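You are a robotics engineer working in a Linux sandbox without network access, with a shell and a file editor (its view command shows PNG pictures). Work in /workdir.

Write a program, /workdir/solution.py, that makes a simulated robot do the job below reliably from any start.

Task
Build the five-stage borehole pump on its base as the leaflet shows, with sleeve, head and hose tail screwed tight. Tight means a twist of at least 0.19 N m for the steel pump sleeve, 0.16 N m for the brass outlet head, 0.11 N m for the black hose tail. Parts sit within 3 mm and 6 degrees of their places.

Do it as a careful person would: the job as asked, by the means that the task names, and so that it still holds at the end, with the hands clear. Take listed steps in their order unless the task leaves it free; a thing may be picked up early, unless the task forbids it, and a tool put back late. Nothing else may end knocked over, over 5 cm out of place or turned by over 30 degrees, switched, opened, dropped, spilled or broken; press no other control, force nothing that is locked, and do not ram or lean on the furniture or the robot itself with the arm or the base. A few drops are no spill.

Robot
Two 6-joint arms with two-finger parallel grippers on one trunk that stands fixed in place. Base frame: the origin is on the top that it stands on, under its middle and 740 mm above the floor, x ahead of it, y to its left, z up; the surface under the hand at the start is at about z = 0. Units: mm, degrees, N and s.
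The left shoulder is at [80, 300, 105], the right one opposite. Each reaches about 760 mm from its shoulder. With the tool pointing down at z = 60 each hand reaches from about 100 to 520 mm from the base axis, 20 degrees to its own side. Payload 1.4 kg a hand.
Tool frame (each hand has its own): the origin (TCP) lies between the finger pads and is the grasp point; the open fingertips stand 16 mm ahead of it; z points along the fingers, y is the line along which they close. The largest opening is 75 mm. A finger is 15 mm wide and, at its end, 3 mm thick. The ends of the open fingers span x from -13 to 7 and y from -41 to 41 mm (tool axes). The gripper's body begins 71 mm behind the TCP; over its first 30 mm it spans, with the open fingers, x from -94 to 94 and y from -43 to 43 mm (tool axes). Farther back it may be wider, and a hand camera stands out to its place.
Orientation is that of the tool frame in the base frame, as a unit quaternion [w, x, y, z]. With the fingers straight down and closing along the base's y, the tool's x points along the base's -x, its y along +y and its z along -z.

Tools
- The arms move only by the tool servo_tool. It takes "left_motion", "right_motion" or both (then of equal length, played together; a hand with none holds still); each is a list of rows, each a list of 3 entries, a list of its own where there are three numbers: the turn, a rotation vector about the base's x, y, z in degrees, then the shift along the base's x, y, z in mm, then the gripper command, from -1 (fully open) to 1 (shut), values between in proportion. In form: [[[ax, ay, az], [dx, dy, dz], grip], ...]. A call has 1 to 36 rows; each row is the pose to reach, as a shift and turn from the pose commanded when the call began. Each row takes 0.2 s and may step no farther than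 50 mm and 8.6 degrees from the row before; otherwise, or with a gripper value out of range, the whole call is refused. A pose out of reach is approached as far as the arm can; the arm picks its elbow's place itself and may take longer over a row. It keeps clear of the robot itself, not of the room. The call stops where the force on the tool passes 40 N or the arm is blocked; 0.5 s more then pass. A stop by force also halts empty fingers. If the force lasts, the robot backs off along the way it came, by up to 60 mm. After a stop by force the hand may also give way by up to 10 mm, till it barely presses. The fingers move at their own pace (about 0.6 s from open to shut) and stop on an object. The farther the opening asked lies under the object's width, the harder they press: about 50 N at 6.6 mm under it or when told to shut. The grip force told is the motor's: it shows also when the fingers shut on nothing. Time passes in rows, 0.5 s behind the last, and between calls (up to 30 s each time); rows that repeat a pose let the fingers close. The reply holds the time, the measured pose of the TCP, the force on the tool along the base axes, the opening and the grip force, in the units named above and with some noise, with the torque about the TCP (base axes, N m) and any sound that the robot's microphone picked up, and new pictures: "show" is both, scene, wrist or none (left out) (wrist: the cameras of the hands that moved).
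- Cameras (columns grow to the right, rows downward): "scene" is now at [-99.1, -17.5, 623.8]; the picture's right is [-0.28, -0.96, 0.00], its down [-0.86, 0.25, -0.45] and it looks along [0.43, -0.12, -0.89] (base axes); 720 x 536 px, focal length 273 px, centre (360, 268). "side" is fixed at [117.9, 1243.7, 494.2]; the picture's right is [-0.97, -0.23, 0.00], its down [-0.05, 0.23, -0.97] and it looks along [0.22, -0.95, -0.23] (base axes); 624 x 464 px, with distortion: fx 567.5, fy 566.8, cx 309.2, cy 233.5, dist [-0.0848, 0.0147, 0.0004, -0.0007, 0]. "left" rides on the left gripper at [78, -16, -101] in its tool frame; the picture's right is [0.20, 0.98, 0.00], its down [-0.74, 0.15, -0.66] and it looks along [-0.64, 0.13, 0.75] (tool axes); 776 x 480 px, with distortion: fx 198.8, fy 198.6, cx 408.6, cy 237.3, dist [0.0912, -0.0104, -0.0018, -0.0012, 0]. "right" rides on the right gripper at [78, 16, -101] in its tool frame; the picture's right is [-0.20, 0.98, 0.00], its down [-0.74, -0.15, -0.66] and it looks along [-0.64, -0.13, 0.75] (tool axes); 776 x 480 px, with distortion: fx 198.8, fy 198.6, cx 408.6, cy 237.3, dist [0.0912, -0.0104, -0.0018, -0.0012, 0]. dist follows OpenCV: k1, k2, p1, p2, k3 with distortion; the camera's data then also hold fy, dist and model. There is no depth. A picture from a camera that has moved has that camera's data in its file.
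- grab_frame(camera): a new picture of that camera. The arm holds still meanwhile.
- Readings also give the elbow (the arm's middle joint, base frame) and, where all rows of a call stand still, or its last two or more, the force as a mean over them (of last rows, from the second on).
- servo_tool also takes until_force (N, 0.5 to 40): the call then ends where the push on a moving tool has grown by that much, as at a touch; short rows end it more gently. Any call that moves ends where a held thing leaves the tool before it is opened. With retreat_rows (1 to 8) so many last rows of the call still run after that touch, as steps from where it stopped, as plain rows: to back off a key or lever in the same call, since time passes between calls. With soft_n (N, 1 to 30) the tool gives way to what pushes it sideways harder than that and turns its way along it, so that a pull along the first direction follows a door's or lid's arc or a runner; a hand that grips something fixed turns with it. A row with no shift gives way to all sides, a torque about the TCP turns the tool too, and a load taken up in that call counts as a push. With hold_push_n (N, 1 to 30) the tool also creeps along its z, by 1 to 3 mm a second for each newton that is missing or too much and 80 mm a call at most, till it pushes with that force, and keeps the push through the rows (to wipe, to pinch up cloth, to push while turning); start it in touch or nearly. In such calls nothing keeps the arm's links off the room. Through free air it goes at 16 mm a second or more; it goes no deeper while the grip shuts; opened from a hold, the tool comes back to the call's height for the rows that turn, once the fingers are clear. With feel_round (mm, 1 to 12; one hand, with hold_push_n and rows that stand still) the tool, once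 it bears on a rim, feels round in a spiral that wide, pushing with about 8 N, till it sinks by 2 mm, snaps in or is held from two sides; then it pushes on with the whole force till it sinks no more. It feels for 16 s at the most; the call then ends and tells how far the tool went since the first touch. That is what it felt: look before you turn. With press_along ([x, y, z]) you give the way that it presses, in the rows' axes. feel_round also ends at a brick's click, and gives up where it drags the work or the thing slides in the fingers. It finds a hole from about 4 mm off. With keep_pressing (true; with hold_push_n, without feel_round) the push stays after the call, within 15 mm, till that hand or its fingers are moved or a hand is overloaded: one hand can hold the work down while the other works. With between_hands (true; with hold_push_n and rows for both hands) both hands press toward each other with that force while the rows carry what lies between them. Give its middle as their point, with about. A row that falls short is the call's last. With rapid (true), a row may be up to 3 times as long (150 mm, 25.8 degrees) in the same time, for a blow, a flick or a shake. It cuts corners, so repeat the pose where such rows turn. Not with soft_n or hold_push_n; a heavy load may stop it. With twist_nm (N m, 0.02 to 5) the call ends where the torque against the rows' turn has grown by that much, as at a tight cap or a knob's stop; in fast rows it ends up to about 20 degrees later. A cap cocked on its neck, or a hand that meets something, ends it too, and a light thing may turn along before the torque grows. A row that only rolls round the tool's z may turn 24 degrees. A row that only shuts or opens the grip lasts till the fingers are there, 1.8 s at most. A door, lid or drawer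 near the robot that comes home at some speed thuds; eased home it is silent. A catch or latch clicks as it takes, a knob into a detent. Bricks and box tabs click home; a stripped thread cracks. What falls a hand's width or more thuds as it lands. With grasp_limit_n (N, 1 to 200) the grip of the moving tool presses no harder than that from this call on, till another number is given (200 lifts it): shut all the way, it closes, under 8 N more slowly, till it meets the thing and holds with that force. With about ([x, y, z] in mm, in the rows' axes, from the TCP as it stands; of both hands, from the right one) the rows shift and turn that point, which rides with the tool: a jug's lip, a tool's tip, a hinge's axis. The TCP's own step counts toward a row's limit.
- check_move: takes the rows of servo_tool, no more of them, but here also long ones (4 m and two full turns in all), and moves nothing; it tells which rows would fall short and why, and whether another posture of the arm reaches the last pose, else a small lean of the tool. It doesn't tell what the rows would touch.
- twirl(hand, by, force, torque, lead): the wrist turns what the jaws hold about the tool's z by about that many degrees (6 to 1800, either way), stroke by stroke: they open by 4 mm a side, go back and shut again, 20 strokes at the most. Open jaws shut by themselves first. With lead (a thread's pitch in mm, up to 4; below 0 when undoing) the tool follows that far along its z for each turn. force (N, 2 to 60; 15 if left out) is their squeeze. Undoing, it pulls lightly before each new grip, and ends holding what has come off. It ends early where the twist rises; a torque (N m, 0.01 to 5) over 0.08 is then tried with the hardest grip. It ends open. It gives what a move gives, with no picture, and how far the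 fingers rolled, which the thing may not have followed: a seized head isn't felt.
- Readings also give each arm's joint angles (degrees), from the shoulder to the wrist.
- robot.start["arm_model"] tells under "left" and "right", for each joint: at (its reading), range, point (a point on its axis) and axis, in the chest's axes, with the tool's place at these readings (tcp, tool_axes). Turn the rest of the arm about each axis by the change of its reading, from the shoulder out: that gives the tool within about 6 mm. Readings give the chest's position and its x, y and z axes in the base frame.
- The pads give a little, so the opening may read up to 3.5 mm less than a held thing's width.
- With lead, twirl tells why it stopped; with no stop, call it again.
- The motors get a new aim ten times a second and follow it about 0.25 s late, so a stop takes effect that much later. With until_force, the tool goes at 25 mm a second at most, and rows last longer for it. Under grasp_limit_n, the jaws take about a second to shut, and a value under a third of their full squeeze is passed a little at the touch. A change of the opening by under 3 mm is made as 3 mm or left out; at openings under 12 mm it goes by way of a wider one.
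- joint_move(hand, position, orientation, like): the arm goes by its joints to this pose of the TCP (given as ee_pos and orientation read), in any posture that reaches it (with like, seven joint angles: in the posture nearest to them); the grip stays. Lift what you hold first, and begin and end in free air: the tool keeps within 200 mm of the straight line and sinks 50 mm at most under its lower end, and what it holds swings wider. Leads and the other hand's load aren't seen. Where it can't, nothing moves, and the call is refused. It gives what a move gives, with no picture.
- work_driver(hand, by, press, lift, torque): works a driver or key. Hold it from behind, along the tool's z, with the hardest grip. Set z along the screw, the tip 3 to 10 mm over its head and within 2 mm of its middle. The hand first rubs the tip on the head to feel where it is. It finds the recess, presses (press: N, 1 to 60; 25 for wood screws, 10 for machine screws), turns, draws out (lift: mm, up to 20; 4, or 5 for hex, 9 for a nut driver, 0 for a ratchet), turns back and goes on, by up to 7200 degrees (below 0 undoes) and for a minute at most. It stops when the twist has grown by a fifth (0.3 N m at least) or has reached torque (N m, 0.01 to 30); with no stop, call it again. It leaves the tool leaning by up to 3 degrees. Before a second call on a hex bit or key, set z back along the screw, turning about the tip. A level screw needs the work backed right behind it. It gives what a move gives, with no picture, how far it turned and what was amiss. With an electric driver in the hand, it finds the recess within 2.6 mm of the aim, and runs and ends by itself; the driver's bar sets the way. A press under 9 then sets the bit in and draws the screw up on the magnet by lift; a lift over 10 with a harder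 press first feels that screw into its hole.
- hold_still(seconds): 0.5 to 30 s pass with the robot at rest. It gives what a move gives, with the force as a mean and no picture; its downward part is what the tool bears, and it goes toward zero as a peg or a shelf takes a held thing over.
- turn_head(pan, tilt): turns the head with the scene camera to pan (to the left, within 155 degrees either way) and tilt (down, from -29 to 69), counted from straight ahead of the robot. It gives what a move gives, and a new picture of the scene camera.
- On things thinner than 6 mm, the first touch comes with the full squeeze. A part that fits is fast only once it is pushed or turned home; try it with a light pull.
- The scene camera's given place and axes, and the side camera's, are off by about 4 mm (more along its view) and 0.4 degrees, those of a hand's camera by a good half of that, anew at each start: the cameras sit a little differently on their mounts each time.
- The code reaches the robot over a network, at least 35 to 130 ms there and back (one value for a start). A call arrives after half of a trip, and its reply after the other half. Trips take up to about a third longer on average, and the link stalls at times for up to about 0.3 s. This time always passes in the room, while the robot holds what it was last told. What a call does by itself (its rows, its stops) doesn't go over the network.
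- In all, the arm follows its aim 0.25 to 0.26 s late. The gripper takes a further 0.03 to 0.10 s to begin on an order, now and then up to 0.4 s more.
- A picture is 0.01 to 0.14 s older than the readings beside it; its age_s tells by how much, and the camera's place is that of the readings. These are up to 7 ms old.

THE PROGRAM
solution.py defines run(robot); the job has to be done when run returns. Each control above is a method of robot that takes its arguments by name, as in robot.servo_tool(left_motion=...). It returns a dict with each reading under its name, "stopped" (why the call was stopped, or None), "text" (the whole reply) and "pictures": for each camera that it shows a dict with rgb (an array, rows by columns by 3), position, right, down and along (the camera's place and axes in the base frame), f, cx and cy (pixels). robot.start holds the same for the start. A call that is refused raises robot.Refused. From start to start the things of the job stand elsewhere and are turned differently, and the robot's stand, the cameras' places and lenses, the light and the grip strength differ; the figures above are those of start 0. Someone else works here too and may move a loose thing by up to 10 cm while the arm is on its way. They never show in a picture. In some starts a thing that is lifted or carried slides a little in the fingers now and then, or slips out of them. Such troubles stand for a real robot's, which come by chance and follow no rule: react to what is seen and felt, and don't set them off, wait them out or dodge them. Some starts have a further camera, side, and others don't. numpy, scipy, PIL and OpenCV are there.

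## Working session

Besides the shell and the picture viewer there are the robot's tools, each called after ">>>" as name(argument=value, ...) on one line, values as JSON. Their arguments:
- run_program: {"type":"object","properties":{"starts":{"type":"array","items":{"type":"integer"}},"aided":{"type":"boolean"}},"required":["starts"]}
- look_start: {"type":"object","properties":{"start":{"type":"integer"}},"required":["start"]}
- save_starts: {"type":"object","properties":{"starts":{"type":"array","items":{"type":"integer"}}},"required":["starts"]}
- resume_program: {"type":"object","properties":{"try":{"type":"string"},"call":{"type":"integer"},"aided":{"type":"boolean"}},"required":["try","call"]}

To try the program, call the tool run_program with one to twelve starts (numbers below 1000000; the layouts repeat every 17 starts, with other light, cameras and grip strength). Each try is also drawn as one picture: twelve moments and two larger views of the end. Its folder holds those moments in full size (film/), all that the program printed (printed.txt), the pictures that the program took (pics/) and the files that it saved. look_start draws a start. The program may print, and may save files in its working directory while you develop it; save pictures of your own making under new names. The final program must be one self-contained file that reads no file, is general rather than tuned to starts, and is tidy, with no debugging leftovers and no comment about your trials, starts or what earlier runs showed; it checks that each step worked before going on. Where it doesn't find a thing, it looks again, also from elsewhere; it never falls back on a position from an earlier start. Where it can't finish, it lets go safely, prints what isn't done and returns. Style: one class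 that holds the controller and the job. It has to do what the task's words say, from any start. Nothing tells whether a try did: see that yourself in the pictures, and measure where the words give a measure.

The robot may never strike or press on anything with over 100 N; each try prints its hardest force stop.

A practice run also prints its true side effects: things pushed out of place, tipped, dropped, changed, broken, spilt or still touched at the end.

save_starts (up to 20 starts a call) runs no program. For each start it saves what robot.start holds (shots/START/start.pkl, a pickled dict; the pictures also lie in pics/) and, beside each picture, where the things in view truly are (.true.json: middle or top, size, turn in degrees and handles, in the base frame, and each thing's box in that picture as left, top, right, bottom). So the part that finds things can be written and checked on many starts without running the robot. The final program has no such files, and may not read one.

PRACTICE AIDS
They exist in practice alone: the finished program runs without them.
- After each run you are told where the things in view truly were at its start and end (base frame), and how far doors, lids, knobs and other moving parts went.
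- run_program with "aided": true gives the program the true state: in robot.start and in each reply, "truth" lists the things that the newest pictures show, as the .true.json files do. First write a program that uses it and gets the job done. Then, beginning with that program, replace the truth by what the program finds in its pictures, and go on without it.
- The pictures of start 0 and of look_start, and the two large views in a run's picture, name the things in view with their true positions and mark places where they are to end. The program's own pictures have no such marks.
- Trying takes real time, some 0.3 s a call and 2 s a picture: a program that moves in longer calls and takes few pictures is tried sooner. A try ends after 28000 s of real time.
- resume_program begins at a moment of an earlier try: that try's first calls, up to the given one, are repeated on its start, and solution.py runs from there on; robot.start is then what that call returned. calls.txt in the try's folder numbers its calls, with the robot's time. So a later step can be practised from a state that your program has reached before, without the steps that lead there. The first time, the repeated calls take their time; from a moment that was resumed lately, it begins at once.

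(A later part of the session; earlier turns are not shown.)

```bash
cd /workdir/dev; cat src/e_job.py
```

```text
    # ------------------------------------------------------------ fitting

    def top(self):
        return max(z + height(kind) for kind, z in self.built)

    def at_pump(self, frame, reach=45):
        return bool(norm((frame - self.base)[:2, 3]) < reach)

    def over_base(self, arm, level, swing=0.0):
        """The frame of a part on the pump's axis, turned to suit this arm."""
        return pose(self.base[:3, 3] + UP * level) @ spun(self.facing(arm) + swing)

    def part_at(self, arm):
        return tool_at(arm) @ arm.held.frame

    def level(self, arm):
        """The height of the held part's foot."""
        return self.part_at(arm)[2, 3]

    def swing(self, arm):
        """How far the hand is turned about the pump's axis from facing it."""
        return bearing(rot(-UP * (self.facing(arm) + 90)) @ tool_at(arm)[:3, 1])

    def tool_for(self, arm, level, swing=0.0, aside=(0, 0)):
        """The tool's frame that puts the held part upright on the pump's axis."""
        return pose((*aside, 0)) @ self.over_base(arm, level, swing) @ inv(arm.held.frame)

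    def check_hold(self, arm, view, slack):
        """Corrects the part's place in the hand by the hand's own picture, searching wider if it matches badly."""
        frame, view.frame = view.frame, arm.mount
        pivot = pose(UP * apply(inv(arm.held.frame), PAD)[2])
        model, best = shape([(arm.held.kind, -pivot[2, 3])]), None
        for reach, turns in ((slack, (0, -2 * slack, 2 * slack)), (5, range(-30, 31, 5))):
            found = find(view, model, arm.held.frame @ pivot, [reach, 0.3, reach, 0.2, max(turns) / 2, 0.2],
                         [(0, turn, 0) for turn in turns], 8)
            best = found if best is None or found.score > best.score + 0.06 else best
            if best.score > 0.45:
                break
        view.frame = frame
        if best.score > 0.3:
            arm.held.frame = squared(best.frame @ inv(pivot))

    def watch_pose(self, watcher, arm, level):
        """Joints at which the other hand's camera sees the seat from the side, or None."""
        poses = [joints_for(arm, self.tool_for(arm, level + rise, swing))
                 for rise, swing in ((20, 0), (0, -34), (0, 34), (-60, 0))]
        worker = [arm_points(arm, joints, FULL_OPENING) for joints in [arm.joints] + poses if joints is not None]
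        obstacles = self.posts(), cKDTree(np.vstack(worker))
        side = np.sign(self.facing(watcher) - self.facing(arm))
        aims = (32, 44), (-32, 44), (32, 56), (0, 44)
        for far, angle, (askew, pitch) in product((170, 210, 260, 330), (90, 75, 105, 60), aims):
            sight = self.facing(arm) + side * angle
            axes = rot(UP * (sight - side * askew)) @ leaning(pitch)
            camera = self.base[:3, 3] + UP * (level + 0.2 * far) - far * heading(sight)
            joints = joints_for(watcher, pose(camera - axes @ watcher.mount[:3, 3], axes))
            if joints is not None and self.room(watcher, joints, obstacles) > 28:
                return joints
        return None

    def mark(self, level):
        """A model of what shows of the pump below this height, with its origin there."""
        shown = [(kind, z - level) for kind, z in self.built if z + height(kind) > level - 110 and kind != "valve"]
        if any(kind == "sleeve" for kind, _ in shown):
            shown = [(kind, z) for kind, z in shown if kind in THREADS]
        return shape(shown)

    def compare(self, view, kind, part, level):
        """Where a part that was found in a view lies against the pump there, and the weight of that; or None."""
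        gate = self.base @ pose(UP * level)
        paint_part(view.hidden, view, kind, part.frame, 2)
        view.field = None
        mark = find(view, self.mark(level), gate, [2.5, 2.5, 2.5, 0.4, 0.4, 0.01], tries=8)
        if min(part.score, mark.score) < 0.3:
            return None
        ray = np.r_[unit(gate[:3, 3] - view.frame[:3, 3]), 0, 0, 0]
        spread = inv(part.weight) + inv(mark.weight) + 25 * np.outer(ray, ray)
        return gate @ inv(mark.frame) @ part.frame, inv(spread + np.diag([0.15, 0.15, 0.3, 0.3, 0.3, 9]) ** 2)

    def sight(self, arm, eyes, level):
        """Measures the held part against the pump at this height, and corrects the arm by that."""
        kind, measures = arm.held.kind, []
        for eye in eyes:
            view = self.look(eye)
            if eye is arm:
                self.check_hold(arm, view, 1.5)
                part = SimpleNamespace(frame=self.part_at(arm), score=1, weight=np.diag([25, 25, 4, 0.2, 0.2, 1]))
            else:
                part = find(view, lone(kind), self.part_at(arm), [2.5, 2.5, 2.5, 1.5, 1.5, 0.01], tries=8)
            measures.append(self.compare(view, kind, part, level))
        step = fused(measures, self.part_at(arm), [3, 3, 3, 1.5, 1.5, 0.01])
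        arm.held.frame = squared(inv(tool_at(arm)) @ nudged(self.part_at(arm), np.r_[0, 0, 0, step[3:]]))
        arm.local = arm.local + step[:3]

    def watchers(self, arm, level):
        """Takes the other hand to where it sees the pump at this height. Returns the hands that watch."""
        watcher = self.other(arm)
        post = self.watch_pose(watcher, arm, level)
        return [arm, watcher] if post is not None and self.travel(watcher, post) else [arm]

    def bring(self, arm, rim):
        """Takes the held part to above the pump. Returns the hands that watch the rim."""
        top = self.top()
        self.check_hold(arm, self.look(arm), 2.5)
        overs = [self.over_base(arm, top + 24) @ pose(axes=rot([0, -lean, 0])) for lean in (0, 5, 10, 15)]
        goals = [joints for over in overs if (joints := joints_for(arm, over @ inv(arm.held.frame))) is not None]
        if not goals or not self.travel(arm, goals[0]):
            raise RuntimeError("the hand can't bring it over the pump")
        eyes = self.watchers(arm, rim)
        self.check_hold(arm, self.look(arm), 2.5)
        self.glide(arm, self.tool_for(arm, top + 12))
        self.sight(arm, eyes if rim > top - 30 else [arm], top)
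        return eyes

    def off_axis(self, arm, aside=(0, 0)):
        return norm((self.part_at(arm) - self.base)[:2, 3] - aside)

    def centre(self, arm, eyes, rim, aside=(0, 0)):
        """Holds the part just over a rim and lines it up by sight."""
        for _ in range(3):
            if not any(self.glide(arm, self.tool_for(arm, rim + 5, aside=aside), pace=5) for _ in range(2)):
                raise RuntimeError("the hand can't hold it square")
            self.sight(arm, eyes, rim)
            if self.off_axis(arm, aside) < 1.3:
                break

    def enter(self, arm, eyes, rim, rest):
        """Pecks with the held part at a rim till its foot gets past it, on the way to where it is to rest.

        The head and the tail have no shaft to guide them and tip in the fingers if they catch the rim, so they are
        pressed less and are looked at again.
        """
        unguided, depth = arm.held.kind in ("head", "tail"), min(5, (rim - rest) / 2.5)
        for attempt in range(12):
            aside = 0.3 * max(attempt - 2, 0) * heading(137 * attempt) - heading(self.facing(arm))
            aside = aside[:2] * (0.5 if unguided else 1)
            self.centre(arm, eyes, rim, aside)
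            self.glide(arm, self.tool_for(arm, rim - depth - (5 if unguided else 8), 0, aside), pace=3, touching=True)
            if unguided:
                self.sight(arm, eyes, rim)
            square = not unguided or self.off_axis(arm) < 2 and tilt_of(self.part_at(arm)) < 4
            if self.level(arm) < max(rim - depth, self.lowest(arm, rest)) and square:
                return True
        return False

    def key(self, arm):
        """Turns the impeller to and fro on the shaft's shoulder till it drops onto the hexagon."""
        for swing in (0, 11, 22, 33, 12, -6, -17, -28, -36, -14, 8, 28, 0):
            self.glide(arm, self.tool_for(arm, HEXAGON_TOP - 11, swing), pace=8, touching=True)
            if self.level(arm) < HEXAGON_TOP - 5:
                return True
        return False

    def lowest(self, arm, seat):
        """How low the hand can take the part, with its palm clear of the shaft and its camera of the bench."""
        if arm.held.kind != "sleeve":
            tool = self.tool_for(arm, 0)
            return max(seat, SHAFT_TOP - tool[2, 3] - min(62 / max(-tool[2, 2], 0.1), 86))
        for level in np.arange(seat, seat + FREE_SLIDE, 5):
            tool = self.tool_for(arm, level)
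            camera = apply(tool, hand_blocks(arm, 60)[-2])
            if joints_for(arm, tool) is not None and clearance(camera, self.posts()) > 10:
                return level
        return seat + FREE_SLIDE

    def lower(self, arm, seat, press=5):
        """Guides the part down to its seat, or as far as the hand can, easing it off where it catches."""
        goal, swing, stalls = self.lowest(arm, seat), self.swing(arm), 0
        press *= goal == seat
        while self.level(arm) > goal + 2.5 and stalls < 6:
            before, stride = self.level(arm), 12 if stalls else 28
            aside = -(1 + stalls / 3) * heading(self.facing(arm) + 40 * (stalls % 3 - 1) * (stalls > 0))[:2]
            if stalls:
                swing += np.clip(15 * self.twist(arm), -4, 4) if arm.held.kind == "impeller" else -8 * np.sign(swing)
                self.glide(arm, self.tool_for(arm, before + 4, swing, aside), pace=5, touching=True)
            self.glide(arm, self.tool_for(arm, max(goal - press, before - stride), swing, aside), pace=6, touching=True)
            stalls = stalls + 1 if self.level(arm) > before - 3 else 0
        return stalls < 6

    def fit_part(self, arm, rest):
        """Puts the held part on the pump and lets go of it. Returns the hands that can see it there."""
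        kind, top = arm.held.kind, self.top()
        rim = {"strainer": SHAFT_FOOT, "diffuser": rest + 8.3, "tail": SEATS["head"] + height("head")}.get(kind, top)
        eyes = self.bring(arm, rim)
        self.in_doubt = True
        if rim < top and not self.lower(arm, rim + 12, 0):
            raise RuntimeError("it doesn't go over the shaft")
        if not self.enter(arm, eyes, rim, rest):
            raise RuntimeError("it doesn't find its way in")
        if kind == "impeller" and not self.key(arm):
            raise RuntimeError("it doesn't take the hexagon")
        if not self.lower(arm, rest) and self.level(arm) > rest + FREE_SLIDE:
            raise RuntimeError("it doesn't slide home")
        self.let_go(arm)
        if kind == "valve":  # the fingertips may have dipped into the head's neck
            self.glide(arm, pose(UP * 12) @ tool_at(arm), pace=6, touching=True)
        self.back_off(arm)
        return eyes

    def let_go(self, arm):
        width, arm.held = arm.held.width, None
        self.set_jaws(arm, width + 25)

    def back_off(self, arm):
        """Draws the open hand away from the pump."""
        tool = tool_at(arm)
        back, across = -unit(tool[:3, 2] * [1, 1, 0]), tool[:3, 1]
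        for rise, lean in ((14, 0), (10, 6), (6, 12), (6, 20), (50, 0)):
            first = np.r_[UP * max(4, rise / 4) + back * 20, -across * lean / 4]
            if self.glide(arm, nudged(tool, first), nudged(tool, np.r_[UP * rise + back * 70, -across * lean])):
                break
        arm.local = np.zeros(3)

    def draw_off(self, arm):
        """Lifts the held part straight off the pump. False if it doesn't come."""
        clear, stalls = self.top() + 8, 0
        while self.level(arm) < clear and stalls < 4:
            before, part = self.level(arm), self.over_base(arm, self.level(arm), 0.6 * self.swing(arm))
            if tilt_of(self.part_at(arm)) > 8:
                part = self.part_at(arm)
            pull = min(25, clear + 8 - before) + 12 * stalls
            self.glide(arm, pose(UP * pull) @ part @ inv(arm.held.frame), pace=6, touching=True)
            stalls += self.level(arm) < before + 3
        return self.level(arm) > self.top() + 2

    def sits(self, part, level):
        return (part is not None and abs(part.frame[2, 3] - level) < 2.8 and tilt_of(part.frame) < 4
                and self.at_pump(part.frame, 3))

    def strays(self, view, kind, rest, least):
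        """Matches better than least for a part that hangs on the pump above its seat, or sits cocked."""
        tips = box(*[[-30, -15, 0, 15, 30]] * 2, [0])
        found = [find_part(view, kind, self.base @ pose(UP * level), [5, 5, 6, 15, 15, 0.01], tips)
                 for level in np.arange(rest, max(self.top(), rest) + 10, 15)]
        return [part for part in found
                if part.score > least and part.frame[2, 3] > rest - 3 and likeness(view, kind, part.frame) > 0.5]

    def measure(self, view, kind, part, rest):
        """Like compare, for a part that was let go. A match that is too low has slid onto the part below."""
        seen = self.compare(view, kind, part, rest + min(height(kind), 30))
        return seen if seen and seen[0][2, 3] > rest - RUNS.get(kind, 0) - 4.5 else None

    def inspect(self, kind, rest, eyes=()):
        """The part as the hands' cameras see it on the pump, or None if it isn't there.

        eyes are the hands that saw it put there. Without them the hands go to look, and only a clear sight counts.
        """
        place, clear, faint, strays, best = self.base @ pose(UP * rest), [], [], [], 0
        model = shape([(kind, 0)], [(name, z - rest) for name, z in self.built[-2:]])
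        looks = [(self.base[:3, 3], back, rest + height(kind) + 25, 38) for back in (110, 160, 220)]
        for eye in eyes or [arm for arm in self.arms if any(self.peer(arm, *look) for look in looks)]:
            view = self.look(eye)
            part = find(view, model, place, [3, 3, 4, 2, 2, 0.01], tries=8)
            plain = part.score > 0.52 and likeness(view, kind, part.frame) > 0.25
            if not plain or part.score < 0.68:
                strays += self.strays(view, kind, rest, max(part.score + 0.05, 0.48))
            (clear if plain else faint).append(self.measure(view, kind, part, rest))
            best = max(best, part.score * bool(plain and clear[-1]))
        stray = max(strays, key=lambda stray: stray.score, default=None)
        if stray and stray.score > best + 0.1 or not any(clear + faint if eyes else clear):
            return stray
        frame = nudged(place, fused(clear if any(clear) else faint, place, [2, 2, 9, 5, 5, 0.01]))
        return SimpleNamespace(kind=kind, frame=frame, score=CLOSE_LOOK)

    # ------------------------------------------------------------ screwing

    def stroke_plan(self, kind, lift=6):
        """The arm, hold and swing that turn the part farthest in one stroke, and can then lift it that much."""
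        level = SEATS[kind] + RUNS[kind]
        for swing, arm, pitch in product((50, 42, 34, 26), self.nearest_first(self.base[:3, 3]), (46, 52, 58)):
            grip = hold(THREADS[kind][0], pitch)
            poses = [(level + 6, -swing), (level + 6, swing), (level + lift, 0)]
            if all(joints_for(arm, self.over_base(arm, *where) @ grip, margin=6) is not None for where in poses):
                return arm, grip, swing
        raise RuntimeError("no hand can turn it")

    def reach_round(self, arm, grip, swing, opening):
        """Brings the open hand round the uppermost part of the pump."""
        level = self.built[-1][1]
        gate, tool = self.base @ pose(UP * level), self.over_base(arm, level, swing) @ grip
        joints = joints_for(arm, pose(UP * 6 - 50 * heading(self.facing(arm) + swing)) @ tool, margin=2)
        arm.grip = jaws(FULL_OPENING)
        if joints is None or not self.travel(arm, joints):
            raise RuntimeError("the hand can't get to it")
        seen = find(self.look(arm), self.mark(level), gate, [3, 3, 3, 0.5, 0.5, 0.01], tries=8)
        if seen.score > 0.3:
            arm.local = arm.local + (gate - seen.frame)[:3, 3]
        arm.grip = jaws(opening)
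        self.glide(arm, tool, pace=10)

    def arc(self, arm, grip, level, first, last, **options):
        turns = np.linspace(first, last, int(abs(last - first) / 6) + 2)[1:]
        return self.glide(arm, *[self.over_base(arm, level, turn) @ grip for turn in turns], **options)

    def twist(self, arm):
        """The torque about the pump's axis with which the part resists being screwed on."""
        return arm.moment[2] + np.cross(tool_at(arm)[:3, 3] - self.base[:3, 3], arm.force)[2] / 1000

    def recentre(self, arm, grip):
        """Corrects the arm by its hold: with the fingers shut on the part, the pump's axis lies midway between them."""
        tool = tool_at(arm)
        across = unit(tool[:3, 1] * [1, 1, 0])
        arm.local = arm.local - 0.7 * across * (across @ (tool @ inv(grip) - self.base)[:3, 3])

    def take_hold(self, arm, grip, level, swing, width, squeeze):
        """Swings the open hand to the start of a stroke and grips the part."""
        self.arc(arm, grip, level, self.swing(arm), swing, pace=35)
        self.settle(arm, self.over_base(arm, level, swing) @ grip)
        self.set_jaws(arm, 0, grasp_limit_n=squeeze)
        if abs(arm.opening - width) > 7:
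            raise RuntimeError("the fingers miss it")
        self.recentre(arm, grip)

    def stroke(self, arm, grip, level, swing, goal, step):
        """Turns the gripped part on, in short steps once it resists. Returns how far, and the greatest twist."""
        at, most = swing, 0.0
        while at > -swing and most < goal:
            last, at = at, max(at - step, -swing)
            self.arc(arm, grip, level, last, at, pace=30, touching=True)
            if self.twist(arm) > 0.14:
                self.play([(arm, [arm.aim] * 5)])
                most = max(most, self.twist(arm))
                step = 6 if most > 0.14 else step
        return swing - at, most

    def screw(self, kind):
        """Turns the part down stroke by stroke, till two holds in a row meet a twist well over that asked for.

        Returns the arm and the turns made, which are None if the part never came tight.
        """
        _, width, squeeze, tight = THREADS[kind]
        goal, opening = 2 * tight + 0.1, min(width + 22, FULL_OPENING)
        self.park()
        arm, grip, swing = self.stroke_plan(kind)
        self.reach_round(arm, grip, swing, opening)
        turns, firm, twist = 0.0, 0, 0.0
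        while firm < 2 and turns < THREAD_TURNS + 2:
            level = SEATS[kind] + RUNS[kind] * max(1 - turns / THREAD_TURNS, 0)
            self.take_hold(arm, grip, level, swing, width, HARDEST if 0.14 < twist < goal else squeeze)
            step = 6 if twist > 0.14 else 20 if turns > 1.5 else 34
            turned, twist = self.stroke(arm, grip, level, swing, goal, step)
            turns += turned / 360
            firm = firm + 1 if twist > goal else 0
            if twist < 0.14:
                self.recentre(arm, grip)
            self.set_jaws(arm, opening)
        self.set_jaws(arm, FULL_OPENING, grasp_limit_n=HARDEST)
        self.back_off(arm)
        return arm, turns if firm >= 2 else None

    def unscrew(self, kind):
        """Turns the part back, at the end under a light pull, till it comes free. Returns the arm that holds it."""
        self.park()
        arm, grip, swing = self.stroke_plan(kind, SHAFT_TOP + 15 - SEATS[kind])
        self.reach_round(arm, grip, -swing, FULL_OPENING)
        for turns in np.arange(0, THREAD_TURNS + 2, swing / 180):
            level = SEATS[kind] + RUNS[kind] * min(turns / THREAD_TURNS, 1)
            late = turns > THREAD_TURNS - 0.6
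            self.take_hold(arm, grip, level, -swing, THREADS[kind][1], HARDEST)
            frame = squared(inv(tool_at(arm)) @ self.over_base(arm, level, self.swing(arm)))
            self.arc(arm, grip, level + 18 * late, -swing, swing, pace=20, touching=True)
            if late:
                self.glide(arm, self.over_base(arm, level + 38, 0.6 * swing) @ grip, pace=6, touching=True)
            if (tool_at(arm) @ frame)[2, 3] > level + 16 and arm.opening > THREADS[kind][1] - 5:
                arm.held = SimpleNamespace(kind=kind, width=arm.opening, frame=frame)
                return arm
            self.set_jaws(arm, FULL_OPENING)
        raise RuntimeError("it doesn't come off")

    # ------------------------------------------------------------ the steps

    def prepare(self):
        """Finds the base and calibrates both arms on it."""
        if self.base is None:
            self.drive([(arm, [PARKED]) for arm in self.arms])
            for arm in self.arms:
                self.find_fingers(arm)
        for pan, tilt in ((0, 54), (15, 60), (-15, 48)):
            if self.base is None:
                self.call("turn_head", pan=pan, tilt=tilt)
                view = self.look()
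                self.base, (self.backdrop, self.furniture) = find_base(view), find_furniture(view)
        if self.base is None:
            raise RuntimeError("the pump's base is nowhere to be seen")
        self.survey()
        for arm in self.arms:
            self.learn_arm(arm)
        if not self.prepared():
            raise RuntimeError("a hand's camera doesn't find the base")

    def prepared(self):
        return all(len(arm.sights) > 1 for arm in self.arms)

    def add(self, kind, seat):
        """Fits the next part and looks at the result. If it doesn't sit right, it is taken off again."""
        rest, part = seat + RUNS.get(kind, 0), None
        if not self.in_doubt:
            part = self.inspect(kind, rest, self.fit_part(self.fetch(kind, seat), rest))
        if not self.sits(part, rest):
            self.park()
            part = self.inspect(kind, rest)
        if part is None:
            self.in_doubt = False
        elif self.sits(part, rest) or not self.take_off(part, seat):
            self.built.append((kind, rest))
            self.misses, self.last_seen, self.failures, self.in_doubt = [], [], [], False

    def take_off(self, part, seat):
        """Moves a part that doesn't sit right to the bench. False if its thread holds it after all.

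        Only one end of the sleeve takes the head's thread; in the other the head drops onto the rim or just spins.
        """
        kind = part.kind
        sunk = part.frame[2, 3] < seat + 1.2 and tilt_of(part.frame) < 4
        self.parts.append(part)
        self.park()
        way = self.easiest(self.grasps(part, self.fitters(kind, seat)) or self.grasps(part, self.movers(part)))
        if way is None or not self.pick(way):
            self.parts = [other for other in self.parts if not self.at_pump(other.frame)]
            if way and way.stuck and kind in THREADS and tilt_of(part.frame) < 4:
                return False
            raise RuntimeError("it sits badly and can't be taken off")
        self.reversed = kind == "head" and bool(sunk or self.spins > 1)
        self.set_down(way.arm, self.fitters(kind, seat))
        self.doubt_top()
        return True

    def tighten(self, kind):
        """Screws the uppermost part home. Unless it took its full turns, its height is checked by sight."""
        arm, turns = self.screw(kind)
        self.built.pop()
        self.in_doubt = True
        self.spins = self.spins + 1 if turns is None else 0
        if turns is None:
            if part := self.inspect(kind, SEATS[kind] + RUNS[kind], [arm]):
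                self.take_off(part, SEATS[kind])
            raise RuntimeError("its thread doesn't take")
        if turns < THREAD_TURNS - 0.5 and not self.sits(self.inspect(kind, SEATS[kind], [arm]), SEATS[kind]):
            raise RuntimeError("it binds before it is home")
        self.built.append((kind, SEATS[kind]))
        self.in_doubt = False

    def turn_sleeve_over(self):
        """Lifts the sleeve off, squared by sight so that it leaves the spider behind, to refit it the other way up."""
        arm = self.unscrew("sleeve")
        self.built.pop()
        self.reversed, self.spins, self.in_doubt = False, 0, True
        eyes = self.watchers(arm, self.top())
        for level in (105, 135, 155):
            self.centre(arm, eyes, level)
        if not self.draw_off(arm):
            raise RuntimeError("the sleeve sticks on the stages")
        self.park(self.other(arm))
        arm.held.frame = squared(arm.held.frame @ end_for_end("sleeve"))
        self.top_end = np.zeros(3)
        self.set_down(arm, self.fitters("sleeve", SEATS["sleeve"]))
        self.doubt_top()

    def doubt_top(self):
        """Has the spider or the valve, which lie loose on top, checked again after a part was lifted off over it."""
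        if self.built[-1][0] in ("spider", "valve"):
            self.built.pop()
            self.in_doubt = True

    def recover(self):
        """Empties the hands safely and takes them clear."""
        for arm in self.arms:
            if arm.held:
                self.set_jaws(arm, 0)
        for arm in sorted(self.arms, key=lambda arm: arm.held is not None):
            near = self.base is not None and self.at_pump(tool_at(arm))
            if arm.held and not near:
                self.set_down(arm)
            elif arm.held and self.draw_off(arm):
                self.set_down(arm)
                self.doubt_top()
            else:
                arm.held = None
                self.set_jaws(arm, FULL_OPENING, grasp_limit_n=HARDEST)
                if near:
                    self.back_off(arm)
            self.park(arm)
        self.misses = []

    def unscrewed(self):
        """The uppermost part, if it has yet to be screwed tight."""
        kind, z = self.built[-1]
        return kind if kind in THREADS and z > SEATS[kind] else None

    def advance(self):
        """Does the next thing that the pump needs."""
        if not self.prepared():
            self.prepare()
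        elif self.unscrewed():
            self.tighten(self.unscrewed())
        elif self.reversed and not self.in_doubt:
            self.turn_sleeve_over()
        else:
            self.add(*self.remaining()[0])

    def build(self):
        trouble, tries, best = None, 0, 0
        while (self.remaining() or self.unscrewed()) and tries < 30:
            tries, best = 0 if len(self.built) > best else tries + 1, max(best, len(self.built))
            try:
                if trouble:
                    self.recover()
                trouble = None
                self.advance()
            except RuntimeError as error:
                trouble, tries = error, tries + 2
        for _ in range(3):
            with suppress(RuntimeError):
                self.recover()
                break
        undone = [f"screw the {self.unscrewed()} tight"] * bool(self.unscrewed())
        undone += [f"fit the {kind}" for kind, _ in self.remaining()]
        reason = trouble or "it doesn't sit right"
        print(f"Not done: {', '.join(undone)} ({reason})." if undone else "The pump is built.")


def run(robot):
    PumpBuilder(robot).build()
```

```bash
cd /workdir/dev; cat src/d_job.py
```

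```text
# ---------------------------------------------------------------- the job

STAGE = 19.0
HEXAGON_TOP = 162.5
# The leaflet's steps: each part, and the height of its foot in the finished pump.
STEPS = ([("strainer", 31.0)]
         + [(kind, SHAFT_FOOT + STAGE * k) for k in range(5) for kind in ("impeller", "diffuser")]
         + [("spider", SHAFT_FOOT + 5 * STAGE), ("sleeve", 60.5), ("head", 180.0), ("valve", 206.5), ("tail", 207.0)])
SEATS = dict(STEPS)

# How each part is held for fitting: the pads' height on it, its width there, and the tool's pitches, best first.
GRIPS = {
    "strainer": (26, 60, (44, 38, 50, 30)),
    "impeller": (18, 16.5, (40, 34, 48, 28)),
    "diffuser": (14, 54, (42, 36, 48, 30)),
    "spider": (11, 54, (40, 34, 48, 28)),
    "sleeve": (62, 60, (60, 70, 80, 90, 100, 110)),
    "head": (22, 60, (44, 38, 52, 32)),
    "valve": (23, 12, (40, 34, 48)),
    "tail": (33, 23, (44, 36, 52)),
}
# The height at which a part that has fallen over is taken by its full width.
WAISTS = {"strainer": 15, "impeller": 4, "diffuser": 7, "spider": 5, "head": 14, "valve": 4, "tail": 7}
# The pads' heights and pitches at which a sleeve that is hemmed in can be taken by one end.
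SLEEVE_ENDS = ((105, 45), (105, 60), (105, 75), (22, 105), (22, 120), (22, 135))
# How each threaded part is turned: the pads' height, its width there, the squeeze (N), the twist asked for (N m).
THREADS = {"sleeve": (108, 60, 32, 0.19), "head": (21.5, 60, 32, 0.16), "tail": (13, 41, 40, 0.11)}
RUNS = {"sleeve": 5.0, "head": 4.0, "tail": 4.0}  # how far each sinks as it is screwed home
THREAD_TURNS = 3.0
FREE_SLIDE = 55.0  # how far a part that the hand can take no lower may slide down its guide
HARDEST = 200  # lifts the limit on the squeeze
CLOSE_LOOK = 3.0  # the score of a part that a hand's camera has seen from near by
# Joint moves that lift the hand, as a way round what stands on the bench.
DETOURS = np.array([(0, 0, 0, 0, 0, 0), (0, -7, 0, 0, 0, 0), (0, -15, 0, 0, 0, 0), (0, -25, 20, 0, 0, 0),
                    (0, -28, 0, 0, 0, 0), (0, -45, 25, 0, 0, 0)], float)
SWINGS = (0, 30, -30, 60, -60, 80, -80, 120, -120, 95, -95, 108, -108)  # of the hand, from pointing outward
TRUNK = (0, 0, 55, 700)  # the robot's own, as a post: x, y, radius, top
BENCH = np.mgrid[100:600:10, -520:530:10, 0:1].transpose(1, 2, 3, 0)[:, :, 0].astype(float)


def hold(pads, pitch):
    """The tool's frame in the frame of the part that it holds."""
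    return pose(UP * pads - leaning(pitch) @ PAD, leaning(pitch))


def end_for_end(kind):
    return pose(UP * height(kind), rot([180, 0, 0]))


def squared(frame):
    """A held part's frame in the tool's, with its axis put midway between the pads and parallel to them."""
    axis = unit(frame[:3, 2] * [1, 0, 1])
    return pose(frame[:3, 3] * [1, 0, 1], np.c_[np.cross([0, 1, 0], axis), [0, 1, 0], axis])


def jaws(opening):
    return float(np.clip(1 - 2 * opening / FULL_OPENING, -1, 1))


def fallen(part):
    return part.kind != "sleeve" and tilt_of(part.frame) > 55


def spot_of(part):
    """The place on the bench under the part's middle."""
    return middle(part.kind, part.frame) * [1, 1, 0]


def apart(part, other):
    return norm(spot_of(part) - spot_of(other))


def grounded(part):
    """The part's frame, moved up or down till it touches the bench."""
    return pose(-UP * rims(part.kind, part.frame)[..., 2].min()) @ part.frame


def footprint(part):
    """Upright posts that enclose a loose part."""
    kind = part.kind
    count = 1 + int(np.ceil((height(kind) * norm(part.frame[:2, 2]) - 1) / 26))
    spots = apply(part.frame, UP * np.linspace(0, height(kind), count)[:, None])
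    return [(*spot[:2], radius(kind) + 2, rims(kind, part.frame)[..., 2].max()) for spot in spots]


def off_bench(points, hand):
    """Whether the hand's points, as placed, keep the fingertips and the bulk of the hand off the bench."""
    return points[:, 2].min() > 1 and points[hand[:, 2] < -30, 2].min() > 7


def fused(measures, frame, slack):
    """The shift and turn from a frame that best agree with some measures of it, each a frame and its weight."""
    weight, pull = np.diag(1 / np.array(slack) ** 2), np.zeros(6)
    for seen, trust in filter(None, measures):
        weight, pull = weight + trust, pull + trust @ offset(seen, frame)
    return np.linalg.solve(weight, pull)


class PumpBuilder:
    def __init__(self, robot):
        self.robot = robot
        self.arms = [make_arm(name, robot.start) for name in ("left", "right")]
        self.base = None
        self.built = list(BARE_BASE)  # what is known to sit on the pump, each with the height of its foot
        self.in_doubt = False  # the next part may be on the pump already
        self.reversed = False  # the sleeve has proved to be on upside down
        self.spins = 0  # how often in a row a part has been turned without coming tight
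        self.top_end = None  # which way the sleeve's top points on the bench, once that is known
        self.parts = []  # the loose parts on the bench
        self.backdrop, self.furniture = None, []  # the fixed things round the bench, in the scene picture and as posts
        self.bare = np.zeros(BENCH.shape[:2])  # how far round each spot the bench shows bare
        self.dropped = set()  # kinds of part that may lie any way up
        self.misses = []  # where a part was expected and not seen
        self.last_seen = []  # where the part that is wanted now was, before it went missing
        self.failures = []  # joints from which a grasp failed

    # ------------------------------------------------------------ moving

    def call(self, tool, **arguments):
        try:
            return getattr(self.robot, tool)(**arguments)
        except self.robot.Refused as reason:
            raise RuntimeError(f"the robot refused: {reason}") from reason

    def play(self, commands, **options):
        """Sends each arm its list of joint commands as tool rows. False if the robot stopped early."""
        count = max(len(rows) for _, rows in commands)
        tracks = [np.array([arm.aim] + rows + rows[-1:] * (count - len(rows))) for arm, rows in commands]
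        pieces = np.ones(count, int)
        for (arm, _), track in zip(commands, tracks):
            tools = [chain(arm, joints)[0] for joints in track]
            steps = np.array([offset(last, first) for first, last in zip(tools, tools[1:])])
            need = np.maximum(norm(steps[:, :3], axis=1) / 45, norm(steps[:, 3:], axis=1) / 7.8)
            pieces = np.maximum(pieces, np.ceil(need).astype(int))
        tracks = [np.vstack([np.linspace(*ends, n + 1)[1:] for *ends, n in zip(track, track[1:], pieces)])
                  for track in tracks]
        return all(self.send([(arm, track[first:first + 36]) for (arm, _), track in zip(commands, tracks)], options)
                   for first in range(0, pieces.sum(), 36))

    def send(self, commands, options):
        """Makes one call of the servo, and checks that what the hands held is still there."""
        motions = {}
        for arm, rows in commands:
            steps = [offset(chain(arm, joints)[0], chain(arm, arm.aim)[0]) for joints in rows]
            motions[arm.name + "_motion"] = [[step[3:].tolist(), step[:3].tolist(), arm.grip] for step in steps]
        reply = self.call("servo_tool", **motions, **options)
        for arm in self.arms:
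            read_arm(arm, reply)
        for arm, rows in commands:
            arm.aim = command_for(arm, arm.joints, 0) if reply["stopped"] else rows[-1]
        for arm in self.arms:
            if arm.held and arm.opening < arm.held.width - 4.5:
                self.dropped.add(arm.held.kind)
                self.last_seen = [tool_at(arm)[:3, 3] * [1, 1, 0]]
                self.in_doubt |= self.at_pump(tool_at(arm), 80)
                arm.held = None
                raise RuntimeError("a part slipped out of the fingers")
        return not reply["stopped"]

    def drive(self, paths, pace=32.0, touching=False):
        """Moves arms through joint waypoints at pace mm a row, leading each joint by its friction.

        In free air, what an arm falls short by is learnt as its sag. False if an arm didn't get there.
        """
        commands, senses = [], []
        for arm, path in paths:
            rows, last, reached, sense = [], arm.joints, arm.joints, np.zeros(6)
            for goal in path:
                moves = abs(goal - reached) > 0.15
                sense = np.where(moves, np.sign(goal - reached), sense)
                reached = np.where(moves, goal, reached)
                step = offset(chain(arm, goal)[0], chain(arm, last)[0])
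                count = int(max(norm(step[:3]), 5 * norm(step[3:]), 4 * abs(goal - last).max()) / pace) + 1
                shares = list(np.arange(1, count + 1) / count)
                if goal is path[-1] and pace > 12:
                    shares.insert(-1, 1 - 0.3 / count)
                rows += [command_for(arm, last + (goal - last) * share, sense) for share in shares]
                last = goal
            commands.append((arm, rows + rows[-1:]))
            senses.append(sense)
        done = self.play(commands)
        for (arm, path), sense in zip(paths, senses) if done and not touching else ():
            miss = path[-1] - arm.joints
            if abs(miss).max() > 4:
                arm.aim, done = command_for(arm, arm.joints, 0), False
            else:
                arm.aim = arm.aim - (0.7 * miss - 0.5 * np.clip(miss, -0.35, 0.35)) * (sense != 0)
        return done

    def glide(self, arm, *targets, pace=16.0, touching=False):
        """Takes the tool along straight lines through the targets. False if it can't."""
        path, last, joints = [], tool_at(arm), arm.joints
        for target in targets:
            step = offset(target, last)
            count = int(max(norm(step[:3]) / 25, norm(step[3:]) / 8)) + 1
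            for k in range(1, count + 1):
                joints = joints_for(arm, nudged(last, step * k / count), joints, margin=1.5)
                if joints is None:
                    return False
                path.append(joints)
            last = target
        return self.drive([(arm, path)], pace, touching)

    def set_jaws(self, arm, opening, **options):
        """Eases the joints where they stand and moves the fingers."""
        arm.grip = jaws(opening)
        self.play([(arm, [command_for(arm, arm.joints, 0)] * (5 if options else 3))], **options)

    def posts(self, without=None):
        """Everything that stands on the bench, as upright posts."""
        posts = [TRUNK] + self.furniture
        for x, y, _ in (arm.points[0] + arm.shift for arm in self.arms):
            posts += [(x, y, 62, 165), (x, y - 70, 47, 70), (x, y + 70, 47, 70)]
        if self.base is not None:
            spot = self.base[:2, 3]
            posts += [(x, y, 19, 12) for x, y, _ in apply(self.base, box(*[[-44, -15, 15, 44]] * 2, [0]))]
            posts += [(*spot, 41, 32), (*spot, 33, SHAFT_FOOT)]
            posts += [(*spot, radius(kind) + 1, z + height(kind)) for kind, z in self.built[1:]]
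        return np.array(posts + [post for part in self.parts if part is not without for post in footprint(part)])

    def other(self, arm):
        return self.arms[arm is self.arms[0]]

    def obstacles(self, arm, without=None):
        other = self.other(arm)
        return self.posts(without), cKDTree(arm_points(other, other.joints, FULL_OPENING))

    def room(self, arm, joints, obstacles, opening=None):
        """The least gap round the arm at these joints."""
        points = arm_points(arm, joints, arm.opening if opening is None else opening)
        posts, other = obstacles
        between = other.query(points, distance_upper_bound=90)[0].min()
        return min(clearance(points, posts), points[:, 2].min() + 15, between - 25)

    def route(self, arm, goal):
        """The shortest of a few ways to the goal that keeps clear of everything."""
        obstacles, start = self.obstacles(arm), arm.joints
        enough = min(22, self.room(arm, start, obstacles) - 1, self.room(arm, goal, obstacles) - 1)
        ways = [[start, start + out, goal + back, goal] for out in DETOURS for back in DETOURS]
        ways = [np.clip(way, arm.limits[:, 0] + 1, arm.limits[:, 1] - 1) for way in ways]
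        widest, path = -np.inf, []
        for way in sorted(ways, key=lambda way: norm(np.diff(way, axis=0), axis=1).sum()):
            legs = [(first, last) for first, last in zip(way, way[1:]) if abs(last - first).max() > 0]
            least = np.inf
            for first, last in legs:
                for joints in np.linspace(first, last, int(abs(last - first).max() / 3) + 2)[1:]:
                    least = min(least, self.room(arm, joints, obstacles))
                    if least <= widest:
                        break
            if least > widest:
                widest, path = least, [last for _, last in legs]
            if least >= enough:
                break
        return path or [goal]

    def travel(self, arm, goal):
        """Moves to the goal, going on once more if the arm falls short. False if it doesn't get there."""
        return any(self.drive([(arm, self.route(arm, goal))]) for _ in range(2))

    def park(self, *arms):
        for arm in arms or sorted(self.arms, key=lambda arm: abs(arm.joints - PARKED).max()):
            if abs(arm.joints - PARKED).max() > 4:
                self.travel(arm, PARKED)

    # ------------------------------------------------------------ looking

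    def look(self, arm=None):
        """A new picture of a hand's camera or the scene's, with the robot masked out."""
        name = arm.name if arm else "scene"
        picture = self.call("grab_frame", camera=name)["pictures"][name]
        view = make_view(picture, tool_at(arm) @ arm.mount if arm else None)
        for other in self.arms:
            blocks = [apply(tool_at(other), filled(block)) for block in hand_blocks(other, other.opening)]
            for block in blocks[:-2] if other is arm else blocks + link_blocks(other):
                paint(view.hidden, view, block, 2)
        return view

    def find_fingers(self, arm):
        """Corrects the camera's mount by where it sees the fingers."""
        view = self.look(arm)
        view.frame, view.hidden = arm.mount, 0 * view.hidden
        sides = [strokes(FINGER_EDGE * [1, side, 1] + [0, side * arm.opening / 2, 0], 1.2) for side in (-1, 1)]
        found = find(view, SimpleNamespace(fixed=np.vstack(sides)), np.eye(4), [2.5, 2.5, 2.5, 0.05, 0.05, 0.05])
        if found.score > 0.5:
            arm.mount = inv(found.frame) @ arm.mount

    def facing(self, arm):
        return bearing(self.base[:3, 3] - arm.points[0])

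    def nearest_first(self, spot):
        return sorted(self.arms, key=lambda arm: norm(arm.points[0] - spot))

    def peer(self, arm, spot, back, level, pitch, swing=0, enough=25):
        """Takes the hand to where its camera sees the spot, if it can stand there with enough room."""
< truncated lines 295-384 >
...       found += [part for part in self.parts if part.score == CLOSE_LOOK
                  or visible(view, project(view, rims(part.kind, part.frame))).mean() < 0.85]
        small = [part for part in found if part.kind != "sleeve"]
        maps = [self.map_of(small + [part]) for part in found if part.kind == "sleeve"] + [self.map_of(small)]
        self.parts = max(maps, key=lambda parts: sum(map(self.claim, parts)))

    def search(self, kind):
        """Looks for a part from the head and then, till one shows, from the hands."""
        self.park()
        self.survey()
        behind = self.base[:3, 3] + 150 * unit(self.base[:3, 3] + [100, 0, 0])
        for spot in [*self.last_seen, behind, *box([450, 250], [0, 250, -250, 480, -480], [0])]:
            for arm in self.nearest_first(spot)[:1 + (spot is behind)]:
                swings = () if self.loose(kind) else (0, 30, -30, 55, -55)
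                if any(self.peer(arm, spot, 140, 200, 12, swing) for swing in swings):
                    self.survey(arm)
                    self.park(arm)

    def locate(self, arm, part, slack):
        """The part as the hand's camera sees it, or None. One that may have fallen is tried in all its lies."""
        view, kind = self.look(arm), part.kind
        tipped = 3 if kind in self.dropped and kind != "sleeve" else 0.5

        def seen(frame):
            askew = slack / 2 if abs(frame[2, 2]) < 0.9 else 0.01
            turns = UP * np.array([-8, -4, 0, 4, 8] if askew > 2.5 else [0])[:, None]
            return find_part(view, kind, frame, [slack, slack, 2, tipped, tipped, askew], turns)

        found = [seen(part.frame)]
        if slack > 5 and not self.at_pump(part.frame) and (kind in self.dropped or found[0].score < 0.5):
            trials = [resting(kind, middle(kind, part.frame), *lie) for lie in lies(kind)]
            trials.sort(key=lambda frame: -match_map(view, lone(kind), frame, 36).max())
            found += [seen(frame) for k, frame in enumerate(trials) if k < 3 or abs(frame[2, 2]) > 0.99]
        best = max(found, key=lambda result: result.score + 0.03 * (result is found[0]))
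        return best if best.score + 0.3 * min(likeness(view, kind, best.frame), 0.8) > 0.6 else None

    # ------------------------------------------------------------ picking up and setting down

    def grasps(self, part, choices):
        """Ways to take the part, each with its cost. choices: (arm, the pads' height, pitch, cost)."""
        kind, posts = part.kind, self.posts(without=part)
        width = 2 * radius(kind) if fallen(part) else GRIPS[kind][1]
        opening = min(width + 20, FULL_OPENING)
        least = 65 if kind in self.dropped and not fallen(part) else 40
        if self.at_pump(part.frame):
            least = max(least, self.top() + 15 - part.frame[2, 3])
        ends = [np.eye(4), end_for_end(kind)][:1 + (kind == "sleeve")]
        if kind == "sleeve" and self.top_end is not None:
            ends = [end for end in ends if (part.frame @ end)[:3, 2] @ self.top_end > -0.3]
        ways = []
        for arm, pads, pitch, cost in choices:
            hand, obstacles = hand_points(arm, opening), self.obstacles(arm, part)
            for end, spin in product(ends, range(0, 360, 10)):
                grip = end @ spun(spin) @ hold(pads, pitch)
                tool = part.frame @ grip
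                points = apply(tool, hand)
                if abs(tool[2, 1]) > 0.6 or not off_bench(points, hand) or clearance(points, posts) < 2:
                    continue
                low = joints_for(arm, tool)
                rise = max(least, rims(kind, part.frame)[..., 2].max() - apply(tool, PAD)[2] + 32)
                high = None if low is None else joints_for(arm, pose(UP * rise) @ tool, low)
                if high is None:
                    continue
                room = min(self.room(arm, joints, obstacles, opening) for joints in (low, high))
                strain = max(abs(low[3]) - 70, 0) + abs(low[4] - 90) / 6 + abs(low[5]) / 10 + max(50 - high[2], 0) / 3
                strain += norm(tool[:2, 3] - arm.points[0][:2]) / 40 + 60 * abs(tool[2, 1]) + 3 * max(16 - room, 0)
                strain += 15 * sum(abs(high - joints).max() < 8 for joints in self.failures)
                if room > 2:
                    ways.append(SimpleNamespace(arm=arm, part=part, grip=grip, end=end, width=width, opening=opening,
                                                high=high, rise=rise, cost=cost + strain, stuck=False))
        return ways

    def easiest(self, ways):
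        """The easiest grasp, with a liking for parts that the pump will be in the way of as it grows."""
        def cost(way):
            beyond = way.part.frame[:2, 3] - self.base[:2, 3]
            return way.cost - 40 * (beyond[0] > 20 and norm(beyond) < 210)

        return min(ways, key=cost, default=None)

    def fitters(self, kind, seat):
        """The holds with which this part can be fitted, each with a cost."""
        low, (pads, _, pitches) = seat + 45 * (kind == "sleeve"), GRIPS[kind]
        poses = [(self.top() + 22, 0), (low, 0)]
        if kind == "impeller":
            poses += list(product((low, self.top()), (-32, 32)))
        choices = []
        for arm, (rank, pitch) in product(self.arms, enumerate(pitches)):
            tools = (self.over_base(arm, *where) @ hold(pads, pitch) for where in poses)
            if all(joints_for(arm, tool) is not None for tool in tools):
                choices.append((arm, pads, pitch, 6 * rank + norm(self.base[:2, 3] - arm.points[0][:2]) / 40))
        return choices

    def movers(self, part, cost=35):
        """The holds with which this part can at least be moved, or be stood up if it has fallen over."""
        pads, _, pitches = GRIPS[part.kind]
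        if fallen(part):
            holds = [(WAISTS[part.kind], side * pitch, pitch) for side in (1, -1) for pitch in range(40, 181, 6)]
        elif part.kind == "sleeve":
            holds = [(pads, pitch, cost) for pitch in pitches] + [(*end, cost + 25) for end in SLEEVE_ENDS]
        else:
            holds = [(pads, pitch, cost) for pitch in (45, 35, 25, 15, 5)]
        return [(arm, *way) for arm in self.arms for way in holds]

    def settle(self, arm, grasp):
        """Brings the open hand the last few millimetres to where it is to grip."""
        for _ in range(4):
            self.glide(arm, grasp, pace=4, touching=True)
            miss = offset(tool_at(arm), grasp)
            if norm(miss[:2]) < 2.5 and abs(miss[2]) < 1.5:
                break

    def hover(self, way):
        """Brings the open hand over the part, by sight. False if the part isn't there or needs another grasp."""
        arm, part = way.arm, way.part
        for slack in (10, 4, 4):
            seen = self.locate(arm, part, slack)
            if seen is None:
                self.misses.append((part.kind, spot_of(part)))
                return False
            alike = seen.frame[:3, 2] @ part.frame[:3, 2] > 0.9
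            tipping = np.cross(part.frame[:3, 2], seen.frame[:3, 2])
            part.frame = pose(seen.frame[:3, 3], rot(np.degrees(tipping)) @ part.frame[:3, :3])
            grasp = part.frame @ way.grip
            above = pose(UP * way.rise) @ grasp
            if not alike or any(joints_for(arm, tool, arm.joints, 1.5) is None for tool in (grasp, above)):
                self.parts.append(SimpleNamespace(kind=part.kind, frame=grounded(seen), score=CLOSE_LOOK))
                return False
            if norm(offset(above, tool_at(arm))[:2]) < 5:
                break
            self.glide(arm, above)
        return True

    def pick(self, way):
        """Takes the part and lifts it. False, with the hand empty and above the part, if that fails."""
        arm, part = way.arm, way.part
        arm.grip = jaws(FULL_OPENING)
        self.failures.append(way.high)
        ready = self.travel(arm, way.high) and self.hover(way)
        self.forget(part)
        self.last_seen = [spot_of(part)]
        if not ready:
            return False
        grasp = part.frame @ way.grip
        arm.grip = jaws(way.opening)
        self.glide(arm, pose(UP * 18) @ grasp, pose(UP * 8) @ grasp)
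        self.settle(arm, grasp)
        self.set_jaws(arm, 0)
        if abs(arm.opening - way.width + 1.5) < 4:
            frame = squared(inv(tool_at(arm)) @ part.frame @ way.end)
            arm.held = SimpleNamespace(kind=part.kind, width=min(arm.opening, way.width - 1), frame=frame)
            self.glide(arm, pose(UP * 15) @ grasp, pace=6, touching=True)
            self.glide(arm, pose(UP * way.rise) @ grasp, touching=self.at_pump(part.frame))
            if tool_at(arm)[2, 3] > grasp[2, 3] + way.rise / 2:
                self.failures.pop()
                return True
            way.stuck = True
        self.misses.append((part.kind, spot_of(part)))
        arm.held = None
        self.set_jaws(arm, FULL_OPENING)
        self.glide(arm, pose(UP * way.rise) @ grasp)
        return False

    def clear_spots(self, holder, takers):
        """Places on the bench with room for the held part, well apart, those handiest for the arms first."""
        kind, spots, posts = holder.held.kind, BENCH.reshape(-1, 3), self.posts()
        gaps = np.minimum((norm(spots[:, None, :2] - posts[:, :2], axis=2) - posts[:, 2]).min(1), self.bare.ravel() + 8)
        gaps -= max(radius(kind), height(kind) / 2)
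        reach = np.min([norm(spots - arm.points[0], axis=1) for arm in takers], 0)
        stretch = np.maximum(norm(spots - holder.points[0], axis=1) - 480, 0)
        order, chosen = np.argsort(abs(reach - 370) / 6 + stretch / 3 - np.minimum(gaps, 60)), []
        for spot in spots[order[gaps[order] > 12]]:
            if all(norm(spot - other) > 35 for other in chosen):
                chosen.append(spot)
                yield spot

    def releases(self, arm, takers):
        """Poses in which the hand can leave its part on the bench, upright ones first, each with how it will lie."""
        kind, obstacles, hand = arm.held.kind, self.obstacles(arm), hand_points(arm, FULL_OPENING)
        sides = [(sign * (tilt + more), sign * tilt)
                 for more in (0, 5, -5, 10, -10, 20, -20) for tilt in TILTS[kind] for sign in (1, -1)]
        tipping = 0 if kind == "sleeve" else bearing((height(kind) / 2, radius(kind)))
        flops = [(sign * tilt, 0) for tilt in np.arange(10, tipping - 1, 10) for sign in (1, -1)]
        for tilt, rest in [(0, 0)] + flops + sides:
            if not off_bench(apply(resting(kind, (0, 0), tilt) @ inv(arm.held.frame), hand), hand):
                continue
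            for spot in islice(self.clear_spots(arm, takers), 120):
                for swing in SWINGS[::-1] if rest else SWINGS:
                    toward = bearing(spot - arm.points[0]) + swing
                    frame = resting(kind, spot, tilt, toward)
                    low = joints_for(arm, frame @ inv(arm.held.frame), margin=6)
                    if low is None or self.room(arm, low, obstacles, FULL_OPENING) < 12:
                        continue
                    high = joints_for(arm, pose(UP * 50) @ frame @ inv(arm.held.frame), low, margin=6)
                    if high is not None:
                        yield frame, high, SimpleNamespace(kind=kind, frame=resting(kind, spot, rest, toward), score=2)
                        if not rest:
                            break

    def set_down(self, arm, fitters=()):
        """Puts the held part on a clear place of the bench, from where it is easy to go on with it."""
        kind, options, arm.local = arm.held.kind, [], np.zeros(3)
        known = kind == "sleeve" and self.top_end is not None
        for frame, high, part in islice(self.releases(arm, [fitter[0] for fitter in fitters] or [arm]), 30):
            if known:
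                self.top_end = part.frame[:3, 2]
            ways = self.grasps(part, fitters if fitters and not fallen(part) else self.movers(part))
            cost = min((way.cost for way in ways), default=200) + 150 * fallen(part)
            options.append((cost + len(options), frame, high, part))
            if min(option[0] for option in options) < (245 if fallen(part) else 35 if fitters else 60) + len(options):
                break
        if not options:
            raise RuntimeError("there is no room to set a part down")
        _, frame, high, part = min(options, key=lambda option: option[0])
        if known:
            self.top_end = part.frame[:3, 2]
        if not self.travel(arm, high):
            raise RuntimeError("the arm was stopped on its way")
        self.check_hold(arm, self.look(arm), 2.5)
        tool = frame @ inv(arm.held.frame)
        self.glide(arm, pose(UP * 12) @ tool)
        self.glide(arm, pose(UP * -5) @ tool, pace=4, touching=True)
        self.let_go(arm)
        self.glide(arm, pose(UP * 50) @ tool)
        self.parts.append(part)
        self.in_doubt = False

    def make_room(self, part):
        """A grasp of a loose part that keeps the hand from this one, or None. The bench round it is kept free."""
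        others, self.parts = [other for other in self.parts if other is not part], [part]
        ways = self.grasps(part, self.movers(part))
        self.parts += others
        self.bare[norm(BENCH - part.frame[:3, 3], axis=2) < 170] = 0
        for way in sorted(ways, key=lambda way: way.cost)[:12]:
            hand = apply(part.frame @ way.grip, hand_points(way.arm, way.opening))
            for other in (other for other in others if clearance(hand, np.array(footprint(other))) < 3):
                if moves := self.grasps(other, self.movers(other)):
                    return self.easiest(moves)
        return None

    def fetch(self, kind, seat):
        """Gets a part into a hand that can fit it, by way of a better place or lie on the bench if need be."""
        fitters = self.fitters(kind, seat)
        for attempt in range(10):
            self.search(kind)
            wanted = self.loose(kind)
            if not wanted:
                self.in_doubt = True
                raise RuntimeError("it is nowhere to be seen")
            direct = [way for part in wanted if not fallen(part) for way in self.grasps(part, fitters)]
            way = self.easiest(direct)
            if way is None or way.cost > 55:
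                relays = [way for part in wanted for way in self.grasps(part, self.movers(part, 50 + 10 * attempt))]
                way = self.easiest(direct + relays)
            way = way or self.make_room(wanted[0])
            if way is None:
                self.forget(wanted[0])
                self.misses.append((kind, spot_of(wanted[0])))
            elif self.pick(way):
                if any(way is other for other in direct):
                    return way.arm
                self.set_down(way.arm, fitters if way.part.kind == kind else ())
        raise RuntimeError("it can't be picked up")
```

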